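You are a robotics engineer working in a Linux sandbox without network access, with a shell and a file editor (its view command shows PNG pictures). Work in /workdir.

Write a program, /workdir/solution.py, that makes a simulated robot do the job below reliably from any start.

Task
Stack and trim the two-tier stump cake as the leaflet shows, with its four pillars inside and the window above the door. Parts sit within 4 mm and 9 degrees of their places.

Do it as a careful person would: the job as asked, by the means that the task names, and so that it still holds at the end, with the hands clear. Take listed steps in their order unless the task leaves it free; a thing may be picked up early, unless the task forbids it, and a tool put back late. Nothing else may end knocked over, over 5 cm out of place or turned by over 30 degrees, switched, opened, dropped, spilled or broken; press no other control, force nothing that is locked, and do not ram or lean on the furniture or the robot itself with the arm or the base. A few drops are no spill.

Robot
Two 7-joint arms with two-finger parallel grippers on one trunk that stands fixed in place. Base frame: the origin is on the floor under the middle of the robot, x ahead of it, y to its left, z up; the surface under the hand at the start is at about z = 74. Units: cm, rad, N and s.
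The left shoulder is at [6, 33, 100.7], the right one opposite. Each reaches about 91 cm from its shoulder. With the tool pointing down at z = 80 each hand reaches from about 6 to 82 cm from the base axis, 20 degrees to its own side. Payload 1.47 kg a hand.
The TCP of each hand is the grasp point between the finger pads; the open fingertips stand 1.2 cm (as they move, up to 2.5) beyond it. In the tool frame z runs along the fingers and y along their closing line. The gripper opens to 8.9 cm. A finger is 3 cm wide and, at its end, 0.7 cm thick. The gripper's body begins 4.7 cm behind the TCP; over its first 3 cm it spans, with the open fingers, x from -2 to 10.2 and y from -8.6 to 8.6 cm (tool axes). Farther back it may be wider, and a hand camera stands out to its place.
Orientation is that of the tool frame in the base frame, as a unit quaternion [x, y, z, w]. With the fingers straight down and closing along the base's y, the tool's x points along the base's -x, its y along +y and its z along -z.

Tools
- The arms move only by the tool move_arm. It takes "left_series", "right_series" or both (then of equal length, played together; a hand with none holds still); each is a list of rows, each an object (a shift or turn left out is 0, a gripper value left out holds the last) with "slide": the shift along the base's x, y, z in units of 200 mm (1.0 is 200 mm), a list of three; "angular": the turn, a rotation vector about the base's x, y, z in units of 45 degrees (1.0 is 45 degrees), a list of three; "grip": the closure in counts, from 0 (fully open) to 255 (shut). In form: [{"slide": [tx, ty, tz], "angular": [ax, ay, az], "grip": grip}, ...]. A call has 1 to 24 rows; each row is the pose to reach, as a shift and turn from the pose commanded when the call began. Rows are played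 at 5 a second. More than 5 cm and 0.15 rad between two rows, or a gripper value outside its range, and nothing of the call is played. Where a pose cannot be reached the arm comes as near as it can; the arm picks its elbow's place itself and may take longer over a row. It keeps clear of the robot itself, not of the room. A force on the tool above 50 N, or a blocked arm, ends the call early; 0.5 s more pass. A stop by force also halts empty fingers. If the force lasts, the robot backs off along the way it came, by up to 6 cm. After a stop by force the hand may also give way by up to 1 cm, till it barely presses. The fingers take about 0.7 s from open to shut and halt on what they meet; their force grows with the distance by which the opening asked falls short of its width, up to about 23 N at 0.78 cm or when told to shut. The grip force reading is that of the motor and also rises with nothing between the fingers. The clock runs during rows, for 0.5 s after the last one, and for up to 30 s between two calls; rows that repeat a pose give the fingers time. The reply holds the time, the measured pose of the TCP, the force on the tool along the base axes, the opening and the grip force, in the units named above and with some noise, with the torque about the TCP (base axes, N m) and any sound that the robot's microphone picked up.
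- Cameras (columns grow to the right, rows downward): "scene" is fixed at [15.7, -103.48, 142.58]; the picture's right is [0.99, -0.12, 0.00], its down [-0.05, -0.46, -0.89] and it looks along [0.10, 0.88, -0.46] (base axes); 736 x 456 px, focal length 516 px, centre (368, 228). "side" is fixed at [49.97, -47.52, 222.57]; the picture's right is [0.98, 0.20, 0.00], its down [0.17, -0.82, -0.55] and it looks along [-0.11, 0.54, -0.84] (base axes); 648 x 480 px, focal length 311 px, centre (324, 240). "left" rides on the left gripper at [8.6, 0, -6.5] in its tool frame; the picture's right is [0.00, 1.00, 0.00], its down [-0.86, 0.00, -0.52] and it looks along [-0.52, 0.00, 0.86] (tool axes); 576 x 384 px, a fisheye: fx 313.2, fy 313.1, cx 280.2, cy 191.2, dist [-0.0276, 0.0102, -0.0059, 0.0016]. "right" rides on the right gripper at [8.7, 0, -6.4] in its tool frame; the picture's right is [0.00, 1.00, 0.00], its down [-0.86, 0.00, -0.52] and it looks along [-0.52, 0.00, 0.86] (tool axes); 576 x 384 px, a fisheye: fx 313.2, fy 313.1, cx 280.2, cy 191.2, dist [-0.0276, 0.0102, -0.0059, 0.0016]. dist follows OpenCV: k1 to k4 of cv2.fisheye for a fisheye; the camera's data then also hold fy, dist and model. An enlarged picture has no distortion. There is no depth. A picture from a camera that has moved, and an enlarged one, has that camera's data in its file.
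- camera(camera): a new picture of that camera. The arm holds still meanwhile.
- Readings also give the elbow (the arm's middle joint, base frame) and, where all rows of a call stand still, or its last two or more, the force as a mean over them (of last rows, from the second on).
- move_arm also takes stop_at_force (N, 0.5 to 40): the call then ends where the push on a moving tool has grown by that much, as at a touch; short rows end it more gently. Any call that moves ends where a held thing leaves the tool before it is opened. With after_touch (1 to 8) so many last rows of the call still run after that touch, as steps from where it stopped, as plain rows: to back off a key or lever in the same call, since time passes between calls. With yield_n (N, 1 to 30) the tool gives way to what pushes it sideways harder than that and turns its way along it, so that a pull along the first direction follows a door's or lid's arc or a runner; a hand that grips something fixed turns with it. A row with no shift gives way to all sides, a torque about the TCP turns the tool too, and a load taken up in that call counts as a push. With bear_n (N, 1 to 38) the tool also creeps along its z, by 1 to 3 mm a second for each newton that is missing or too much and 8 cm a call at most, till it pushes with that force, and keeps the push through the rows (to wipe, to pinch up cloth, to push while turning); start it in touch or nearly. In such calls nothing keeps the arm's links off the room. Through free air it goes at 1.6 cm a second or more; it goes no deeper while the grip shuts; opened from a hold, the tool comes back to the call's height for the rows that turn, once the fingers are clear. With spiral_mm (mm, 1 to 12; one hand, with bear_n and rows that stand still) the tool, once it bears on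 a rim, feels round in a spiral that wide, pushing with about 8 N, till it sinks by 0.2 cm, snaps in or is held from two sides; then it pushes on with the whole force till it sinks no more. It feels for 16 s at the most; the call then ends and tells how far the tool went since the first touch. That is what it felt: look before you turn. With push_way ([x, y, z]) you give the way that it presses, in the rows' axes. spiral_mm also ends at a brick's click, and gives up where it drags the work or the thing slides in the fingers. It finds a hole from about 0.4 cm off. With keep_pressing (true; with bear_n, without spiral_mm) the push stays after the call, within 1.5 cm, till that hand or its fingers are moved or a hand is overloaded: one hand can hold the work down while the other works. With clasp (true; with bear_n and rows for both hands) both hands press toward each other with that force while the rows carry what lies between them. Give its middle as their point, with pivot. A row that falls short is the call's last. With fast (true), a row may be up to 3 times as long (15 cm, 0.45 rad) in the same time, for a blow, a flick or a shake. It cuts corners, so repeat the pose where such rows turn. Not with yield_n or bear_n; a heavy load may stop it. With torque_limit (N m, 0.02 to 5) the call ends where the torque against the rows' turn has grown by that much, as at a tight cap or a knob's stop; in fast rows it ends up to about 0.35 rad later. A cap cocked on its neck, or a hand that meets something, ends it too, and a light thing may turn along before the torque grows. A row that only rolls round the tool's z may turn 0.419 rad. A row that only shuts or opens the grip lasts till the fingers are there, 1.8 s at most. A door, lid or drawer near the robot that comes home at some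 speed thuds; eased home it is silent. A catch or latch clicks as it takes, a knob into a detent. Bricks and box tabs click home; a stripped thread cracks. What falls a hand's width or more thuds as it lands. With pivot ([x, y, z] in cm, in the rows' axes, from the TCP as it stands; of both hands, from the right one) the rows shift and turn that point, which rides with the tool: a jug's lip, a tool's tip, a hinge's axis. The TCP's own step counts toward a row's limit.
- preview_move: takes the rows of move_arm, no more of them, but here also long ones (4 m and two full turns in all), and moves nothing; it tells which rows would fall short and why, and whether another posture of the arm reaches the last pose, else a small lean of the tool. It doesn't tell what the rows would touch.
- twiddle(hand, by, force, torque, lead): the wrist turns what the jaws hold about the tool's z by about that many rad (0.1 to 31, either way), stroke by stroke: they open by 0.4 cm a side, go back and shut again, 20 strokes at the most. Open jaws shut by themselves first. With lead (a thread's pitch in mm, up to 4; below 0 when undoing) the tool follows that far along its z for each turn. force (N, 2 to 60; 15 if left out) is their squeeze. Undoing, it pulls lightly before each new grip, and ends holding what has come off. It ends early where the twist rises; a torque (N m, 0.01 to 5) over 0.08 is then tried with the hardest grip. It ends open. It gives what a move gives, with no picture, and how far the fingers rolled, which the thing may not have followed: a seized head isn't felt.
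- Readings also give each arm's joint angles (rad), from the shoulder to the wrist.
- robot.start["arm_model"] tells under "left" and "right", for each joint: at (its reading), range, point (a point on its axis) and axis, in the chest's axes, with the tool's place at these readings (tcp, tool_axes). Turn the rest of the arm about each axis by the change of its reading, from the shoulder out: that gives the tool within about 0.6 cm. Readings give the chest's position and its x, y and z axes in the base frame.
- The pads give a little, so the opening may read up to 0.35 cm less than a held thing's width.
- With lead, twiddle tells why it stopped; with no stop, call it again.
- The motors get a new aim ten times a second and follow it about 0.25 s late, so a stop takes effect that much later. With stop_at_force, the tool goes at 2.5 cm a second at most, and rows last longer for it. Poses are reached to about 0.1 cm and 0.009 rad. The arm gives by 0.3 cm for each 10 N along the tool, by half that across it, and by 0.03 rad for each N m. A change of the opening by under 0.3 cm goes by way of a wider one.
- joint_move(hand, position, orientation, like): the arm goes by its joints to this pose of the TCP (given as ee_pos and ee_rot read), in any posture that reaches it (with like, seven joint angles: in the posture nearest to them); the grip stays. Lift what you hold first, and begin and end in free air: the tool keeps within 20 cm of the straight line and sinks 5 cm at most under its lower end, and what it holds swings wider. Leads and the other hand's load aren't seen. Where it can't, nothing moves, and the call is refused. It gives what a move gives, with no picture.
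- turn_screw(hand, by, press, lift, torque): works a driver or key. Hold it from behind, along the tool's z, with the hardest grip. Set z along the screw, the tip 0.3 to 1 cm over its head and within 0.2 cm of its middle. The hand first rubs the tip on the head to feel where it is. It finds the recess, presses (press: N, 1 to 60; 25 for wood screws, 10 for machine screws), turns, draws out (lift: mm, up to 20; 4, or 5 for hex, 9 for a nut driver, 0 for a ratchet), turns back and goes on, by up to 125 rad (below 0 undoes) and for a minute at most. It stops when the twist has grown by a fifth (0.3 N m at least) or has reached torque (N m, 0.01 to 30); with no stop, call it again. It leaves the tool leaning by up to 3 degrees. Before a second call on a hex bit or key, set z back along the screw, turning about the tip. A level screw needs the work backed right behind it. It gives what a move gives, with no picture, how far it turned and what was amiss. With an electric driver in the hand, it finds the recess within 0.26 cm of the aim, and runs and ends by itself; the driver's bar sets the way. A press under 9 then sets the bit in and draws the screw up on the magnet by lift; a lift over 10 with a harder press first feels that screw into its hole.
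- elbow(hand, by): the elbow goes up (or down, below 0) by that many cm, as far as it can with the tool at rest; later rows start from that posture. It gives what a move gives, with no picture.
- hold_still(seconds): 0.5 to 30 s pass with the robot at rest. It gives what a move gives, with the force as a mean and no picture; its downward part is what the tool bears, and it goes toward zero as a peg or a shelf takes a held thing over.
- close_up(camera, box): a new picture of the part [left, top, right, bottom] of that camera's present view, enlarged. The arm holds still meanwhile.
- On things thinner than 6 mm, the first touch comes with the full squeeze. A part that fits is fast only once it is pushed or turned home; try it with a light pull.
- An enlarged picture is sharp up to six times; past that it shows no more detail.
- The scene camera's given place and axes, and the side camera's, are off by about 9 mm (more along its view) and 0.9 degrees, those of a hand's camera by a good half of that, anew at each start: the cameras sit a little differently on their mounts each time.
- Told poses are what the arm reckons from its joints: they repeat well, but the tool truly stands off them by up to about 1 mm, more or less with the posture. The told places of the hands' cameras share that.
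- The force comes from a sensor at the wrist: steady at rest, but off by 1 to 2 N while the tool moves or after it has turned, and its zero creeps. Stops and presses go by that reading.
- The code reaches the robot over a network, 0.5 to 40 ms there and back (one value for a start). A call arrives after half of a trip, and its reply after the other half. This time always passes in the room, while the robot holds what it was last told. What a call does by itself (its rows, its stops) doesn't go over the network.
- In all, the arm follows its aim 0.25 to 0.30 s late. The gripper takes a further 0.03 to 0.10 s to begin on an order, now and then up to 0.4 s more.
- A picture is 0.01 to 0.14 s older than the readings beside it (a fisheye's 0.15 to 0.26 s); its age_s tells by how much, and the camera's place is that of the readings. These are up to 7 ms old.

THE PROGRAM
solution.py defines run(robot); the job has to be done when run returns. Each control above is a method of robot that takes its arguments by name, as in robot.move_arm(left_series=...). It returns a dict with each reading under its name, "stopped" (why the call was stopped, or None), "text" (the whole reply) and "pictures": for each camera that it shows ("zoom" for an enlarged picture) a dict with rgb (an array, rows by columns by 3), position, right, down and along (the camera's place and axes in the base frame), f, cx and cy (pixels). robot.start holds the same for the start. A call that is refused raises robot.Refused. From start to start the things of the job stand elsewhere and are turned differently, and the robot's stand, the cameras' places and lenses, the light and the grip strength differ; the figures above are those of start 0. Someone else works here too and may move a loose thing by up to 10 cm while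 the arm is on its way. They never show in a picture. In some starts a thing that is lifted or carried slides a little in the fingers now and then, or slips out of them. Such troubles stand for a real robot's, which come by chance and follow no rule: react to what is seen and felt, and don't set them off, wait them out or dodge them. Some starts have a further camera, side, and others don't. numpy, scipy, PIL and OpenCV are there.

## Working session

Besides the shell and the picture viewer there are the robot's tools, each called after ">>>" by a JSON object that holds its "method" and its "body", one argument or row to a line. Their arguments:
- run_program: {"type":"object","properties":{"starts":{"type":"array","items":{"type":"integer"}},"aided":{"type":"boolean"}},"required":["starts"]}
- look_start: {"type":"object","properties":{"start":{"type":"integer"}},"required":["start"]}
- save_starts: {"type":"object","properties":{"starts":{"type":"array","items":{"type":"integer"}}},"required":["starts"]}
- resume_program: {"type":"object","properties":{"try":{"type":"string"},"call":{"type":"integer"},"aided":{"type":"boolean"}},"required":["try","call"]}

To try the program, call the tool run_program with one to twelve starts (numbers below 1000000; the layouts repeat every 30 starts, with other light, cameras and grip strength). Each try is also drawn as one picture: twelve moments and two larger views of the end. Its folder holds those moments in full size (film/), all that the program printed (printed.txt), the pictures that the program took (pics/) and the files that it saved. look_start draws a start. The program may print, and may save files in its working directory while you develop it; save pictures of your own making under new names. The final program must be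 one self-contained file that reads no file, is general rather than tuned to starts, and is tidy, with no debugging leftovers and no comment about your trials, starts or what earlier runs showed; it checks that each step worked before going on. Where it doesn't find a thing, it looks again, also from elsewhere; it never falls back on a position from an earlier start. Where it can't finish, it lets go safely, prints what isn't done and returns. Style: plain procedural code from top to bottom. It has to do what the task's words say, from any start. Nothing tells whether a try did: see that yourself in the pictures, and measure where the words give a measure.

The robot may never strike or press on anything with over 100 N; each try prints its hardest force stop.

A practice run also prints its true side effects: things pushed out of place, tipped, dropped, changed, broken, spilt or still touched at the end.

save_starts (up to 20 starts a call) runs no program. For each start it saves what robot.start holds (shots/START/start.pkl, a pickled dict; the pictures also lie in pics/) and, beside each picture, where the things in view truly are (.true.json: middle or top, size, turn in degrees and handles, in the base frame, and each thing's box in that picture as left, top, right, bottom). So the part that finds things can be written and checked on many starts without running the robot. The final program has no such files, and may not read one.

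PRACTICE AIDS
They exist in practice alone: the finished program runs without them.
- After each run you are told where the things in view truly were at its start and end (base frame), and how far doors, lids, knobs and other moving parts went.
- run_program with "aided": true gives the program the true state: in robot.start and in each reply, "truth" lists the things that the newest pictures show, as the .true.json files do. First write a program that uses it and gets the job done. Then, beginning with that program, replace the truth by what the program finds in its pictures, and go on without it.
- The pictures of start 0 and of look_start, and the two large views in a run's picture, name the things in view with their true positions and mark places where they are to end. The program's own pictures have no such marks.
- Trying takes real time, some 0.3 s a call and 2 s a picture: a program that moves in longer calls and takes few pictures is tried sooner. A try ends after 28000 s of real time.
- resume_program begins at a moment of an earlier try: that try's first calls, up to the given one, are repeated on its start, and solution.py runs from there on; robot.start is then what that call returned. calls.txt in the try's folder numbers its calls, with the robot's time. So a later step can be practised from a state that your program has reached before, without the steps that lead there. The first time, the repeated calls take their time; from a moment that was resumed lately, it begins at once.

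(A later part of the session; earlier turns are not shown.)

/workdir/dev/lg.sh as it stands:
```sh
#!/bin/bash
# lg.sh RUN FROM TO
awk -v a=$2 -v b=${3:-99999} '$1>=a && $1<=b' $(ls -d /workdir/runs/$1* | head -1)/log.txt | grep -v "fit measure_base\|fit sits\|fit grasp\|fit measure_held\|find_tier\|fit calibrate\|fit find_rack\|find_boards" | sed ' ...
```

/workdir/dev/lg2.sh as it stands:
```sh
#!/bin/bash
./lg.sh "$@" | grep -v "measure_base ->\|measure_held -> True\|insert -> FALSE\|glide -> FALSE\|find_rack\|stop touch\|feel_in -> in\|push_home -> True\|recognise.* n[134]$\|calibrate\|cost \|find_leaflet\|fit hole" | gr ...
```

>>> {"method": "run_program", "body": {
  "starts": [35,36,37,38,39,47,48,49,60,63],
  "aided": true
}}

```text
start 35: the program ran to its end; ended at 1624 s after 997 calls; force stops 0; side effects: none; picture: runs/021_start35/film.png
truly, at the start (base frame, cm): large stump tier middle [52.5, 11.1, 79.1], turned -92.0 degrees; cake pillar middle [63.8, 45.7, 79.1], turned -96.0 degrees; cake pillar middle [63.3, 40.5, 79.1], turned -96.0 degrees; cake pillar middle [62.8, 35.3, 79.1], turned -96.0 degrees; cake pillar middle [62.3, 30.2, 79.1], turned -96.0 degrees; small stump tier middle [60.8, -17.6, 80.6], turned -96.0 degrees; beeswax candle middle [57.8, 41.5, 78.2], turned -96.0 degrees; beeswax candle middle [57.4, 37.5, 78.2], turned -96.0 degrees; beeswax candle middle [57.0, 33.5, 78.2], turned -96.0 degrees; marzipan toadstool middle [47.7, 55.4, 75.0], turned -46.0 degrees; marzipan toadstool middle [44.4, 36.1, 75.8], turned -17.0 degrees; marzipan shelf fungus middle [35.5, -6.8, 75.1], turned 100.0 degrees; marzipan shelf fungus middle [34.6, -21.2, 75.2], turned 177.0 degrees; marzipan shelf fungus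 middle [61.6, -29.9, 74.7], turned -78.0 degrees; marzipan fairy door middle [37.9, 42.5, 75.9], turned 37.0 degrees; marble door board middle [43.0, 33.2, 74.4], turned -108.0 degrees
truly, at the end (base frame, cm): large stump tier middle [52.5, 11.1, 79.1], turned -92.0 degrees; small stump tier middle [54.5, 11.0, 87.0], turned -91.0 degrees; beeswax candle middle [53.1, 11.0, 92.4], turned 72.0 degrees; beeswax candle middle [55.1, 13.4, 92.4], turned 20.0 degrees; beeswax candle middle [54.9, 8.6, 92.4], turned -31.0 degrees; marzipan toadstool middle [47.2, 16.5, 85.1], turned -2.0 degrees; marzipan toadstool middle [46.7, 6.3, 85.1], turned -112.0 degrees; marzipan shelf fungus middle [46.0, 18.1, 80.4], turned -137.0 degrees; marzipan shelf fungus middle [45.6, 4.5, 81.0], turned -46.0 degrees; marzipan shelf fungus middle [48.6, 2.4, 78.2], turned -24.0 degrees; marzipan fairy door middle [43.1, 11.3, 77.8], turned -92.0 degrees; marble door board middle [43.0, 33.2, 74.4], turned -108.0 degrees
The cake is stacked and trimmed.
calls 997 sim 1624 real 1766 robot 1278 flags 27 ['SOUND heard: thud', 'glide -> FALSE', 'free_move -> FAILED left to [53.77, 11.47, 104.39] h180.0 t1', 'measure_base -> False ERR [-0.07, 0.12, 0.0] yaw -92/-92 til']

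start 36: the program ran to its end; ended at 1142 s after 633 calls; force stops 0; side effects: none; picture: runs/021_start36/film.png
truly, at the start (base frame, cm): large stump tier middle [58.5, -3.9, 79.1], turned -90.0 degrees; cake pillar middle [65.5, 31.8, 79.1], turned -86.0 degrees; cake pillar middle [65.9, 26.7, 79.1], turned -86.0 degrees; cake pillar middle [66.3, 21.5, 79.1], turned -86.0 degrees; cake pillar middle [66.6, 16.3, 79.1], turned -86.0 degrees; small stump tier middle [59.6, -26.2, 80.6], turned -87.0 degrees; beeswax candle middle [60.3, 26.7, 78.2], turned -86.0 degrees; beeswax candle middle [60.6, 22.7, 78.2], turned -86.0 degrees; beeswax candle middle [60.9, 18.7, 78.2], turned -86.0 degrees; marzipan toadstool middle [46.9, 38.6, 75.0], turned -97.0 degrees; marzipan toadstool middle [38.9, 7.3, 75.0], turned 170.0 degrees; marzipan shelf fungus middle [39.0, -5.6, 74.7], turned -28.0 degrees; marzipan shelf fungus middle [39.8, -17.3, 74.7], turned -117.0 degrees; marzipan shelf fungus middle [51.0, -47.1, 75.5], turned -33.0 degrees; marzipan fairy door middle [45.4, 14.4, 76.6], turned 19.0 degrees; marble door board middle [48.2, 20.0, 74.4], turned -90.0 degrees
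truly, at the end (base frame, cm): large stump tier middle [58.5, -3.9, 79.1], turned -90.0 degrees; cake pillar middle [58.4, -6.0, 79.8], turned -44.0 degrees; cake pillar middle [62.7, -1.8, 79.8], turned -43.0 degrees; cake pillar middle [62.6, -6.0, 79.8], turned -116.0 degrees; cake pillar middle [58.4, -1.7, 79.8], turned 154.0 degrees; small stump tier middle [61.5, -20.3, 79.7], turned -110.0 degrees; beeswax candle middle [60.3, 26.7, 78.2], turned -86.0 degrees; beeswax candle middle [60.6, 22.7, 78.2], turned -86.0 degrees; beeswax candle middle [60.9, 18.7, 78.2], turned -86.0 degrees; marzipan toadstool middle [46.9, 38.6, 75.0], turned -97.0 degrees; marzipan toadstool middle [38.9, 7.3, 75.0], turned 170.0 degrees; marzipan shelf fungus middle [39.0, -5.6, 74.7], turned -28.0 degrees; marzipan shelf fungus middle [39.8, -17.3, 74.7], turned -117.0 degrees; marzipan shelf fungus middle [51.0, -47.1, 75.5], turned -33.0 degrees; marzipan fairy door middle [45.4, 14.4, 76.6], turned 19.0 degrees; marble marzipan board middle [46.6, -36.3, 74.4], turned -87.0 degrees
Not done: tier, door, fungus, fungus, fungus, toadstool, toadstool, candle, candle, candle
calls 633 sim 1142 real 1391 robot 831 flags 24 ['grasp -> False open 2.96 gf 0.0 at [69.78, 38.1, 74.58] h-87', 'glide -> FALSE', 'free_move -> FAILED left to [50.66, -8.15, 102.49] h30.0 t16', 'measure_base -> False ERR [-0.04, -0.11, 0.08] yaw -90/-90 t']

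start 37: the program ran to its end; ended at 1160 s after 709 calls; force stops 0; side effects: none; picture: runs/021_start37/film.png
truly, at the start (base frame, cm): large stump tier middle [51.8, 3.6, 79.1], turned -90.0 degrees; cake pillar middle [60.9, 38.8, 79.1], turned -93.0 degrees; cake pillar middle [60.6, 33.6, 79.1], turned -93.0 degrees; cake pillar middle [60.4, 28.4, 79.1], turned -93.0 degrees; cake pillar middle [60.1, 23.2, 79.1], turned -93.0 degrees; small stump tier middle [58.1, -26.0, 80.6], turned -66.0 degrees; beeswax candle middle [55.1, 34.3, 78.2], turned -93.0 degrees; beeswax candle middle [54.8, 30.3, 78.2], turned -93.0 degrees; beeswax candle middle [54.6, 26.3, 78.2], turned -93.0 degrees; marzipan toadstool middle [34.4, 17.8, 75.0], turned 164.0 degrees; marzipan toadstool middle [41.4, 20.7, 75.0], turned 105.0 degrees; marzipan shelf fungus middle [33.9, -36.5, 74.7], turned 41.0 degrees; marzipan shelf fungus middle [39.5, -25.1, 75.5], turned 74.0 degrees; marzipan shelf fungus middle [33.8, -13.2, 74.7], turned 89.0 degrees; marzipan fairy door middle [56.4, 48.5, 76.6], turned -69.0 degrees; marble door board middle [43.2, 30.0, 74.4], turned -90.0 degrees
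truly, at the end (base frame, cm): large stump tier middle [51.8, 3.6, 79.1], turned -90.0 degrees; cake pillar middle [55.9, 5.7, 79.8], turned 58.0 degrees; cake pillar middle [55.9, 1.6, 79.8], turned -80.0 degrees; cake pillar middle [51.8, 5.8, 79.8], turned -65.0 degrees; cake pillar middle [51.6, 1.6, 79.8], turned 43.0 degrees; small stump tier middle [53.7, 3.6, 87.0], turned -91.0 degrees; beeswax candle middle [52.4, 3.6, 92.4], turned 104.0 degrees; beeswax candle middle [54.3, 6.0, 92.4], turned 58.0 degrees; beeswax candle middle [54.1, 1.2, 92.4], turned 134.0 degrees; marzipan toadstool middle [46.0, -1.3, 85.1], turned 89.0 degrees; marzipan toadstool middle [46.4, 8.9, 85.1], turned 2.0 degrees; marzipan shelf fungus middle [45.0, 10.5, 80.4], turned -136.0 degrees; marzipan shelf fungus middle [45.0, -3.0, 81.0], turned -45.0 degrees; marzipan shelf fungus middle [48.1, -5.1, 78.2], turned -23.0 degrees; marzipan fairy door middle [42.5, 3.7, 77.8], turned -91.0 degrees; marble door board middle [43.2, 30.0, 74.4], turned -90.0 degrees
The cake is stacked and trimmed.
calls 709 sim 1160 real 1196 robot 921 flags 17 ['SOUND heard: thud', 'glide -> FALSE', 'free_move -> FAILED left to [49.77, 2.95, 104.26] h30.0 t175', 'measure_base -> False ERR [-0.07, 0.14, 0.04] yaw -90/-90 ti']

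start 38: the program ran to its end; ended at 814 s after 333 calls; force stops 0; side effects: none; picture: runs/021_start38/film.png
truly, at the start (base frame, cm): large stump tier middle [58.9, 6.7, 79.1], turned -91.0 degrees; cake pillar middle [67.3, 42.2, 79.1], turned -86.0 degrees; cake pillar middle [67.6, 37.0, 79.1], turned -86.0 degrees; cake pillar middle [67.9, 31.8, 79.1], turned -86.0 degrees; cake pillar middle [68.2, 26.6, 79.1], turned -86.0 degrees; small stump tier middle [63.2, -20.4, 80.6], turned -98.0 degrees; beeswax candle middle [62.0, 37.0, 78.2], turned -86.0 degrees; beeswax candle middle [62.2, 33.0, 78.2], turned -86.0 degrees; beeswax candle middle [62.5, 29.0, 78.2], turned -86.0 degrees; marzipan toadstool middle [48.6, 26.7, 75.8], turned -120.0 degrees; marzipan toadstool middle [40.7, 27.2, 75.3], turned -129.0 degrees; marzipan shelf fungus middle [39.1, -25.9, 74.7], turned -29.0 degrees; marzipan shelf fungus middle [43.2, -12.0, 75.5], turned 173.0 degrees; marzipan shelf fungus middle [50.2, -34.4, 75.5], turned -140.0 degrees; marzipan fairy door middle [45.3, 41.3, 76.6], turned 80.0 degrees; marble door board middle [48.6, 28.9, 74.4], turned -109.0 degrees
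truly, at the end (base frame, cm): large stump tier middle [58.9, 6.7, 79.1], turned -91.0 degrees; cake pillar middle [63.1, 8.8, 79.8], turned -97.0 degrees; cake pillar middle [57.4, 25.8, 76.4], turned -144.0 degrees; cake pillar middle [67.9, 31.8, 79.1], turned -86.0 degrees; cake pillar middle [63.0, 4.6, 79.8], turned -7.0 degrees; small stump tier middle [63.2, -20.4, 80.6], turned -98.0 degrees; beeswax candle middle [62.0, 37.0, 78.2], turned -86.0 degrees; beeswax candle middle [62.2, 33.0, 78.2], turned -86.0 degrees; beeswax candle middle [62.5, 29.0, 78.2], turned -86.0 degrees; marzipan toadstool middle [48.6, 26.7, 75.8], turned -120.0 degrees; marzipan toadstool middle [40.7, 27.2, 75.3], turned -129.0 degrees; marzipan shelf fungus middle [39.1, -25.9, 74.7], turned -29.0 degrees; marzipan shelf fungus middle [43.2, -12.0, 75.5], turned 173.0 degrees; marzipan shelf fungus middle [50.2, -34.4, 75.5], turned -140.0 degrees; marzipan fairy door middle [45.3, 41.3, 76.6], turned 80.0 degrees
Not done: pillar, pillar, tier, door, fungus, fungus, fungus, toadstool, toadstool, candle, candle, candle
calls 333 sim 814 real 1498 robot 539 flags 32 ['SOUND heard: thud', 'glide -> FALSE', 'free_move -> FAILED left to [57.48, 8.29, 104.33] h-60.0 t17', 'measure_base -> False ERR [-0.11, -0.15, 0.03] yaw -91/-91 t']

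start 39: the program ran to its end; ended at 479 s after 324 calls; force stops 0; side effects: none; picture: runs/021_start39/film.png
truly, at the start (base frame, cm): large stump tier middle [59.0, 9.9, 79.1], turned -96.0 degrees; cake pillar middle [63.5, 50.8, 79.1], turned -86.0 degrees; cake pillar middle [63.9, 45.6, 79.1], turned -86.0 degrees; cake pillar middle [64.2, 40.4, 79.1], turned -86.0 degrees; cake pillar middle [64.6, 35.2, 79.1], turned -86.0 degrees; small stump tier middle [60.0, -20.3, 80.6], turned -72.0 degrees; beeswax candle middle [58.2, 45.6, 78.2], turned -86.0 degrees; beeswax candle middle [58.5, 41.6, 78.2], turned -86.0 degrees; beeswax candle middle [58.8, 37.6, 78.2], turned -86.0 degrees; marzipan toadstool middle [70.3, 27.4, 75.0], turned 94.0 degrees; marzipan toadstool middle [75.0, 43.0, 75.0], turned -108.0 degrees; marzipan shelf fungus middle [46.1, -38.3, 74.7], turned -41.0 degrees; marzipan shelf fungus middle [38.8, 4.9, 74.7], turned -88.0 degrees; marzipan shelf fungus middle [57.3, -36.9, 74.7], turned 178.0 degrees; marzipan fairy door middle [39.7, 15.9, 76.6], turned -176.0 degrees; marble door board middle [48.2, 35.0, 74.4], turned -90.0 degrees
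truly, at the end (base frame, cm): large stump tier middle [59.0, 9.9, 79.1], turned -96.0 degrees; cake pillar middle [63.3, 11.6, 79.8], turned -137.0 degrees; cake pillar middle [62.9, 7.3, 79.8], turned -94.0 degrees; cake pillar middle [59.2, 12.0, 79.8], turned -111.0 degrees; cake pillar middle [58.7, 7.8, 79.8], turned -78.0 degrees; small stump tier middle [60.0, -20.3, 80.6], turned -72.0 degrees; beeswax candle middle [58.2, 45.6, 78.2], turned -86.0 degrees; beeswax candle middle [58.5, 41.6, 78.2], turned -86.0 degrees; beeswax candle middle [58.8, 37.6, 78.2], turned -86.0 degrees; marzipan toadstool middle [70.3, 27.4, 75.0], turned 94.0 degrees; marzipan toadstool middle [75.0, 43.0, 75.0], turned -108.0 degrees; marzipan shelf fungus middle [46.1, -38.3, 74.7], turned -41.0 degrees; marzipan shelf fungus middle [38.8, 4.9, 74.7], turned -88.0 degrees; marzipan shelf fungus middle [57.3, -36.9, 74.7], turned 178.0 degrees; marzipan fairy door middle [39.7, 15.9, 76.6], turned -176.0 degrees; marble door board middle [48.2, 35.0, 74.4], turned -90.0 degrees
Not done: tier, door, fungus, fungus, fungus, toadstool, toadstool, candle, candle, candle
calls 324 sim 479 real 527 robot 386 flags 22 ['SOUND heard: thud', 'glide -> FALSE', 'free_move -> FAILED left to [56.9, 9.59, 104.81] h30.0 t175.', 'measure_base -> False ERR [-0.15, -0.1, 0.02] yaw -96/-96 ti']

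start 47: the program ran to its end; ended at 1380 s after 865 calls; force stops 0; side effects: none; picture: runs/021_start47/film.png
truly, at the start (base frame, cm): large stump tier middle [54.0, 4.0, 79.1], turned -88.0 degrees; cake pillar middle [64.5, 40.2, 79.1], turned -90.0 degrees; cake pillar middle [64.4, 35.0, 79.1], turned -90.0 degrees; cake pillar middle [64.4, 29.8, 79.1], turned -90.0 degrees; cake pillar middle [64.3, 24.6, 79.1], turned -90.0 degrees; small stump tier middle [56.9, -37.7, 77.6], turned 151.0 degrees; beeswax candle middle [58.8, 35.5, 78.2], turned -90.0 degrees; beeswax candle middle [58.8, 31.5, 78.2], turned -90.0 degrees; beeswax candle middle [58.8, 27.5, 78.2], turned -90.0 degrees; marzipan toadstool middle [50.6, 47.1, 75.0], turned -81.0 degrees; marzipan toadstool middle [34.5, 20.0, 75.0], turned 15.0 degrees; marzipan shelf fungus middle [35.3, 6.6, 74.7], turned 150.0 degrees; marzipan shelf fungus middle [45.8, -23.5, 75.5], turned -52.0 degrees; marzipan shelf fungus middle [41.1, -35.9, 75.5], turned 135.0 degrees; marzipan fairy door middle [49.6, 32.9, 77.4], turned -131.0 degrees; marble door board middle [46.0, 29.4, 74.4], turned -90.0 degrees
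truly, at the end (base frame, cm): large stump tier middle [54.0, 4.0, 79.1], turned -89.0 degrees; cake pillar middle [58.0, 6.2, 79.8], turned 25.0 degrees; cake pillar middle [58.2, 2.0, 79.8], turned -128.0 degrees; cake pillar middle [53.8, 6.1, 79.8], turned -131.0 degrees; cake pillar middle [53.9, 1.8, 79.8], turned 52.0 degrees; small stump tier middle [56.0, 4.0, 87.0], turned -88.0 degrees; beeswax candle middle [54.5, 3.9, 92.4], turned -89.0 degrees; beeswax candle middle [56.2, 6.4, 92.4], turned -81.0 degrees; beeswax candle middle [56.4, 1.6, 92.4], turned -113.0 degrees; marzipan toadstool middle [48.4, -1.1, 85.1], turned 42.0 degrees; marzipan toadstool middle [48.3, 9.1, 85.1], turned 35.0 degrees; marzipan shelf fungus middle [47.1, 10.6, 80.4], turned -134.0 degrees; marzipan shelf fungus middle [47.5, -2.9, 81.0], turned -43.0 degrees; marzipan shelf fungus middle [50.6, -4.9, 78.2], turned -20.0 degrees; marzipan fairy door middle [44.6, 3.8, 77.8], turned -88.0 degrees; marble door board middle [46.0, 29.4, 74.4], turned -90.0 degrees
The cake is stacked and trimmed.
calls 865 sim 1380 real 1550 robot 1199 flags 19 ['SOUND heard: thud', 'glide -> FALSE', 'free_move -> FAILED left to [54.41, 5.33, 104.13] h-120.0 t1', 'measure_base -> False ERR [-0.19, -0.22, -0.03] yaw -89/-88 ']

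start 48: the program ran to its end; ended at 1993 s after 1199 calls; force stops 0; side effects: none; picture: runs/021_start48/film.png
truly, at the start (base frame, cm): large stump tier middle [52.3, 5.4, 79.1], turned -90.0 degrees; cake pillar middle [61.6, 40.8, 79.1], turned -88.0 degrees; cake pillar middle [61.8, 35.6, 79.1], turned -88.0 degrees; cake pillar middle [61.9, 30.4, 79.1], turned -88.0 degrees; cake pillar middle [62.1, 25.2, 79.1], turned -88.0 degrees; small stump tier middle [57.3, -23.6, 80.6], turned -95.0 degrees; beeswax candle middle [56.2, 35.8, 78.2], turned -88.0 degrees; beeswax candle middle [56.3, 31.8, 78.2], turned -88.0 degrees; beeswax candle middle [56.4, 27.8, 78.2], turned -88.0 degrees; marzipan toadstool middle [49.6, 29.0, 75.5], turned -95.0 degrees; marzipan toadstool middle [36.0, 37.0, 75.0], turned -109.0 degrees; marzipan shelf fungus middle [37.1, -41.8, 74.7], turned -51.0 degrees; marzipan shelf fungus middle [40.8, -11.9, 75.5], turned -92.0 degrees; marzipan shelf fungus middle [57.4, -38.0, 74.7], turned -19.0 degrees; marzipan fairy door middle [33.7, 13.7, 76.6], turned 167.0 degrees; marble door board middle [44.2, 27.4, 74.4], turned -90.0 degrees
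truly, at the end (base frame, cm): large stump tier middle [52.3, 5.4, 79.1], turned -90.0 degrees; cake pillar middle [56.4, 7.6, 79.8], turned -111.0 degrees; cake pillar middle [56.5, 3.3, 79.8], turned -69.0 degrees; small stump tier middle [54.4, 5.4, 87.0], turned -89.0 degrees; beeswax candle middle [53.0, 5.4, 92.4], turned -148.0 degrees; beeswax candle middle [54.8, 7.8, 92.4], turned -103.0 degrees; beeswax candle middle [54.9, 3.0, 92.4], turned 54.0 degrees; marzipan toadstool middle [46.9, 10.7, 85.1], turned 13.0 degrees; marzipan toadstool middle [46.5, 0.5, 85.1], turned 160.0 degrees; marzipan shelf fungus middle [45.7, 12.2, 80.4], turned -135.0 degrees; marzipan shelf fungus middle [48.7, -3.3, 78.2], turned -23.0 degrees; marzipan shelf fungus middle [45.6, -1.3, 81.0], turned -45.0 degrees; marzipan fairy door middle [43.0, 5.5, 77.8], turned -90.0 degrees
The cake is stacked and trimmed.
calls 1199 sim 1993 real 2102 robot 1534 flags 50 ['SOUND heard: thud', 'glide -> FALSE', 'free_move -> FAILED left to [53.72, 5.6, 104.15] h180.0 t175', 'measure_base -> False ERR [-0.0, 0.1, -0.06] yaw -90/-90 til']

start 49: the program ran to its end; ended at 2040 s after 1207 calls; force stops 0; side effects: none; picture: runs/021_start49/film.png
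truly, at the start (base frame, cm): large stump tier middle [62.0, 5.8, 79.1], turned -87.0 degrees; cake pillar middle [73.6, 43.4, 79.1], turned -86.0 degrees; cake pillar middle [73.9, 38.2, 79.1], turned -86.0 degrees; cake pillar middle [74.3, 33.0, 79.1], turned -86.0 degrees; cake pillar middle [74.6, 27.8, 79.1], turned -86.0 degrees; small stump tier middle [70.7, -19.4, 80.6], turned -89.0 degrees; beeswax candle middle [68.3, 38.2, 78.2], turned -86.0 degrees; beeswax candle middle [68.6, 34.2, 78.2], turned -86.0 degrees; beeswax candle middle [68.8, 30.3, 78.2], turned -86.0 degrees; marzipan toadstool middle [47.3, 43.2, 75.0], turned -43.0 degrees; marzipan toadstool middle [57.6, 27.6, 75.8], turned -141.0 degrees; marzipan shelf fungus middle [72.0, -31.3, 74.7], turned -127.0 degrees; marzipan shelf fungus middle [45.9, -26.4, 75.1], turned -102.0 degrees; marzipan shelf fungus middle [58.0, -27.3, 75.4], turned 131.0 degrees; marzipan fairy door middle [43.1, 10.1, 76.6], turned 4.0 degrees; marble door board middle [56.9, 29.6, 74.4], turned -55.0 degrees
truly, at the end (base frame, cm): large stump tier middle [62.0, 5.8, 79.1], turned -87.0 degrees; cake pillar middle [65.9, 8.1, 79.8], turned -111.0 degrees; cake pillar middle [66.2, 3.8, 79.8], turned -117.0 degrees; cake pillar middle [61.7, 7.8, 79.8], turned -161.0 degrees; cake pillar middle [62.1, 3.6, 79.8], turned -154.0 degrees; small stump tier middle [64.0, 5.8, 87.0], turned -86.0 degrees; beeswax candle middle [64.3, 8.2, 92.4], turned 7.0 degrees; beeswax candle middle [62.7, 5.6, 92.4], turned -56.0 degrees; beeswax candle middle [64.6, 3.4, 92.4], turned -117.0 degrees; marzipan toadstool middle [56.5, 0.4, 85.1], turned 154.0 degrees; marzipan toadstool middle [56.2, 10.7, 85.1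], turned 85.0 degrees; marzipan shelf fungus middle [54.9, 12.2, 80.4], turned -133.0 degrees; marzipan shelf fungus middle [55.5, -1.3, 81.0], turned -42.0 degrees; marzipan shelf fungus middle [58.7, -3.3, 78.2], turned -20.0 degrees; marzipan fairy door middle [52.7, 5.3, 77.8], turned -87.0 degrees
The cake is stacked and trimmed.
calls 1207 sim 2040 real 2139 robot 1553 flags 55 ['glide -> FALSE', 'free_move -> FAILED left to [54.08, 9.81, 102.48] h-30.0 t16', 'measure_base -> False ERR [-0.15, -0.1, -0.03] yaw -87/-87 t', 'insert -> FALSE']

start 60: the program ran to its end; ended at 1623 s after 952 calls; force stops 0; side effects: none; picture: runs/021_start60/film.png
truly, at the start (base frame, cm): large stump tier middle [54.8, 4.3, 79.1], turned -176.0 degrees; cake pillar middle [68.6, 39.9, 79.1], turned -83.0 degrees; cake pillar middle [69.3, 34.7, 79.1], turned -83.0 degrees; cake pillar middle [69.9, 29.5, 79.1], turned -83.0 degrees; cake pillar middle [70.6, 24.4, 79.1], turned -83.0 degrees; small stump tier middle [66.3, -20.3, 80.6], turned -86.0 degrees; beeswax candle middle [63.7, 34.4, 78.2], turned -83.0 degrees; beeswax candle middle [64.2, 30.4, 78.2], turned -83.0 degrees; beeswax candle middle [64.7, 26.4, 78.2], turned -83.0 degrees; marzipan toadstool middle [67.6, 49.9, 75.0], turned 49.0 degrees; marzipan toadstool middle [49.7, 40.0, 75.0], turned 96.0 degrees; marzipan shelf fungus middle [62.4, -35.2, 74.7], turned 160.0 degrees; marzipan shelf fungus middle [52.6, -18.0, 75.5], turned -52.0 degrees; marzipan shelf fungus middle [42.4, -40.2, 74.7], turned -146.0 degrees; marzipan fairy door middle [51.0, 23.1, 77.0], turned 69.0 degrees; marble door board middle [48.2, 30.0, 74.4], turned -90.0 degrees
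truly, at the end (base frame, cm): large stump tier middle [54.8, 4.3, 79.1], turned -176.0 degrees; cake pillar middle [57.2, 0.4, 79.8], turned -88.0 degrees; cake pillar middle [53.0, 0.1, 79.8], turned 169.0 degrees; cake pillar middle [56.8, 4.5, 79.8], turned -56.0 degrees; cake pillar middle [52.6, 4.2, 79.8], turned -101.0 degrees; small stump tier middle [54.9, 2.3, 87.0], turned -176.0 degrees; beeswax candle middle [54.8, 3.7, 92.4], turned 3.0 degrees; beeswax candle middle [57.3, 2.0, 92.4], turned -152.0 degrees; beeswax candle middle [52.5, 1.6, 92.4], turned -19.0 degrees; marzipan toadstool middle [49.4, 9.6, 85.1], turned 76.0 degrees; marzipan toadstool middle [59.6, 10.2, 85.1], turned -172.0 degrees; marzipan shelf fungus middle [45.8, 7.2, 78.2], turned -108.0 degrees; marzipan shelf fungus middle [47.6, 10.5, 81.0], turned -131.0 degrees; marzipan shelf fungus middle [61.1, 11.5, 80.4], turned 139.0 degrees; marzipan fairy door middle [54.1, 13.6, 77.8], turned -176.0 degrees
The cake is stacked and trimmed.
calls 952 sim 1622 real 1751 robot 1301 flags 36 ['glide -> FALSE', 'free_move -> FAILED left to [53.03, 3.98, 104.48] h30.0 t175', 'measure_base -> False ERR [0.04, 0.15, -0.02] yaw -176/-176 ', 'insert -> FALSE']

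start 63: the program ran to its end; ended at 655 s after 405 calls; force stops 0; side effects: none; picture: runs/021_start63/film.png
truly, at the start (base frame, cm): large stump tier middle [52.7, -10.0, 79.1], turned -90.0 degrees; cake pillar middle [61.8, 27.5, 79.1], turned -84.0 degrees; cake pillar middle [62.4, 22.3, 79.1], turned -84.0 degrees; cake pillar middle [63.0, 17.2, 79.1], turned -84.0 degrees; cake pillar middle [63.6, 12.0, 79.1], turned -84.0 degrees; small stump tier middle [61.5, -38.9, 80.6], turned -97.0 degrees; beeswax candle middle [56.8, 22.1, 78.2], turned -84.0 degrees; beeswax candle middle [57.2, 18.1, 78.2], turned -84.0 degrees; beeswax candle middle [57.7, 14.1, 78.2], turned -84.0 degrees; marzipan toadstool middle [63.1, 6.1, 75.0], turned 100.0 degrees; marzipan toadstool middle [43.8, 24.6, 75.5], turned 91.0 degrees; marzipan shelf fungus middle [33.6, -28.1, 74.7], turned -105.0 degrees; marzipan shelf fungus middle [44.4, -28.3, 75.5], turned 168.0 degrees; marzipan shelf fungus middle [46.9, -58.8, 74.7], turned -165.0 degrees; marzipan fairy door middle [38.5, 21.7, 77.4], turned 26.0 degrees; marble door board middle [44.7, 18.6, 74.4], turned -64.0 degrees
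truly, at the end (base frame, cm): large stump tier middle [52.7, -10.0, 79.1], turned -90.0 degrees; cake pillar middle [61.9, 11.0, 77.6], turned 10.0 degrees; cake pillar middle [62.4, 22.3, 79.1], turned -84.0 degrees; cake pillar middle [63.0, 17.2, 79.1], turned -84.0 degrees; cake pillar middle [63.5, 12.0, 79.1], turned -83.0 degrees; small stump tier middle [61.5, -38.9, 80.6], turned -97.0 degrees; beeswax candle middle [56.8, 22.1, 78.2], turned -84.0 degrees; beeswax candle middle [57.2, 18.1, 78.2], turned -84.0 degrees; beeswax candle middle [57.7, 14.1, 78.2], turned -84.0 degrees; marzipan toadstool middle [63.1, 6.1, 75.0], turned 100.0 degrees; marzipan toadstool middle [43.8, 24.6, 75.5], turned 91.0 degrees; marzipan shelf fungus middle [33.6, -28.1, 74.7], turned -105.0 degrees; marzipan shelf fungus middle [44.4, -28.3, 75.5], turned 168.0 degrees; marzipan shelf fungus middle [46.9, -58.8, 74.7], turned -165.0 degrees; marzipan fairy door middle [38.5, 21.7, 77.4], turned 26.0 degrees; marble marzipan board middle [42.2, -38.5, 74.4], turned -90.0 degrees
Not done: pillar, pillar, pillar, pillar, tier, door, fungus, fungus, fungus, toadstool, toadstool, candle, candle, candle
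calls 405 sim 655 real 768 robot 467 flags 27 ['SOUND heard: thud', 'glide -> FALSE', 'free_move -> FAILED left to [52.25, -5.84, 103.81] h90.0 t15', 'measure_base -> False ERR [-0.07, -0.03, -0.03] yaw -90/-90 ']
```

```bash
cd /workdir/dev; grep -c INJECTED ../runs/021*/log.txt | tr '\n' ' '; echo; n=$(grep "=== tier" ../runs/021_start39/log.txt | awk '{print $1}'); awk -v n=$n '$1>=n-1' ../runs/021_start39/log.txt | sed 's/  */ /g' | cut -c1-150 | head -14; grep "find_tier -> tier\|INJECTED" ../runs/021_start39/log.txt | cut -c1-100; echo; ./lg2.sh 021_start36 230 | grep -v "recognise" | head -30
```

```text
../runs/021_start35/log.txt:12 ../runs/021_start36/log.txt:4 ../runs/021_start37/log.txt:5 ../runs/021_start38/log.txt:2 ../runs/021_start39/log.txt:2 ../runs/021_start47/log.txt:4 ../runs/021_start48/log.txt:5 ../runs/021_start49/log.txt:8 ../runs/021_start60/log.txt:8 ../runs/021_start63/log.txt:1 
 236 370 fit sits+ [-0.01, 0.07, 0.06, -0.1, 0.0, -0.0] sup 1.00
 236 370 sits -> home [-0.06, -0.01, 0.06, -0.0, -0.1, -0.0] ERR [-0.09, -0.02, 0.05] yaw -96/-78 tilt 0/0
 236 370 INJECTED move cake [60.53, 15.27, 84.22] h-96.4 t0.0
 236 370 fit_part === tier
 246 384 find_tier -> tier [59.81, -20.4, 78.03] h-75.0 t0.0 0.82
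 246 384 fit measure_upright [-0.17, 0.09, -0.08, 0.7, 1.5, 3.0] sup 0.68
 246 384 plan_for -> NONE
 251 390 find_tier -> tier [60.03, -20.39, 77.94] h-72.5 t0.0 0.84
 251 390 fit measure_upright [-0.06, -0.11, 0.1, 0.2, 0.2, 0.8] sup 0.96
 251 390 plan_for -> NONE
 256 396 find_tier -> tier [59.89, -20.4, 78.04] h-77.5 t0.0 0.85
 256 396 fit measure_upright [-0.06, 0.02, -0.02, 0.2, 0.4, 5.7] sup 0.83
 256 396 plan_for -> NONE
 261 402 find_tier -> tier [59.88, -20.59, 78.02] h-67.5 t0.0 0.87
  66    88  find_tier -> tier [59.8, -20.2, 78.03] h-82.5 t0.0 0.70
 107   163       INJECTED drop pillar [63.5, 28.71, 90.13] h-93.4 t2.6
 143   208   find_tier -> tier [60.01, -20.4, 78.03] h-65.0 t0.0 0.65
 236   370 INJECTED move cake [60.53, 15.27, 84.22] h-96.4 t0.0
 246   384    find_tier -> tier [59.81, -20.4, 78.03] h-75.0 t0.0 0.82
 251   390    find_tier -> tier [60.03, -20.39, 77.94] h-72.5 t0.0 0.84
 256   396    find_tier -> tier [59.89, -20.4, 78.04] h-77.5 t0.0 0.85
 261   402    find_tier -> tier [59.88, -20.59, 78.02] h-67.5 t0.0 0.87
 266   408    find_tier -> tier [59.87, -20.39, 78.04] h-75.0 t0.0 0.85
 271   414    find_tier -> tier [59.9, -20.59, 78.02] h-67.5 t0.0 0.86
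 276   420    find_tier -> tier [59.87, -20.39, 78.01] h-77.5 t0.0 0.83
 281   426    find_tier -> tier [59.9, -20.58, 78.06] h-67.5 t0.0 0.85
 286   432    find_tier -> tier [59.88, -20.39, 78.04] h-65.0 t0.0 0.85
 291   438    find_tier -> tier [59.89, -20.39, 78.04] h-77.5 t0.0 0.85
 296   444    find_tier -> tier [59.89, -20.59, 78.03] h-67.5 t0.0 0.85
 301   450    find_tier -> tier [59.88, -20.39, 78.02] h-65.0 t0.0 0.84
 306   456    find_tier -> tier [59.89, -20.57, 78.03] h-67.5 t0.0 0.85
 311   462    find_tier -> tier [60.07, -20.38, 78.01] h-72.5 t0.0 0.84
 316   468    find_tier -> tier [59.89, -20.39, 78.04] h-77.5 t0.0 0.84
 321   475    find_tier -> tier [59.91, -20.58, 78.02] h-67.5 t0.0 0.86

 234 396 fit_part === pillar
 234 396 plan_for -> left fam48 c5.7 w3.0 pick [65.13, 31.65, 84.57] h4.2 t168.0
 248 418 INJECTED drop pillar [56.05, 4.84, 95.2] h-113.4 t2.9
 248 418 free_move -> FAILED left to [50.64, 0.4, 102.49] h-30.0 t165.0 from [55.12, 5.17, 105.18] h-23.5 t165.3
 252 423 take_stock 
 288 497 inspect -> FALSE
 295 507 inspect -> FALSE
 308 523 inspect -> FALSE
 308 523 take_stock 
 349 604 inspect -> FALSE
 370 636 inspect -> FALSE
 383 652 inspect -> FALSE
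 383 652 take_stock 
 421 733 plan_for -> right fam122 c11.0 RELAY w2.6 pick [50.53, 10.17, 77.59] h149.2 t177.1
 431 752 set_down [64.76, -38.08, 75.44] h-120.8 t92.9
 446 783 plan_for -> right fam96 c9.2 w2.8 pick [60.68, -45.09, 77.17] h59.6 t150.3
 474 829 fit_part === tier
 480 837 fit measure_upright [-0.09, 0.09, -0.01, 0.3, -0.5, -2.2] sup 0.82
 480 837 plan_for -> right fam0 c0.0 w8.9 pick [58.17, -25.5, 82.21] h152.8 t179.4
 492 858 grasp -> False open 8.88 gf 0.0 at [59.61, -26.23, 78.14] h-87.3 t0.5 ERR [0.04, -0.03, 0.19] yaw -87/-87 tilt 
 497 864 fit measure_upright [0.07, 0.03, -0.07, 0.5, -0.0, -2.4] sup 0.80
 497 864 plan_for -> right fam5 c2.0 w8.9 pick [60.58, -27.74, 82.23] h-57.4 t179.5
 513 889 INJECTED drop tier [61.24, -23.69, 86.41] h-88.1 t0.3
 513 889 free_move -> FAILED right to [57.13, -2.29, 104.35] h-60.0 t175.0 from [62.22, -25.13, 90.61] h-58.3 t179.5
 519 898 take_stock 
 548 936 take_stock 
 576 993 take_stock 
 605 1052 take_stock 
 631 1111 locate -> FALSE
 631 1111 fit_part -> FAILED
```

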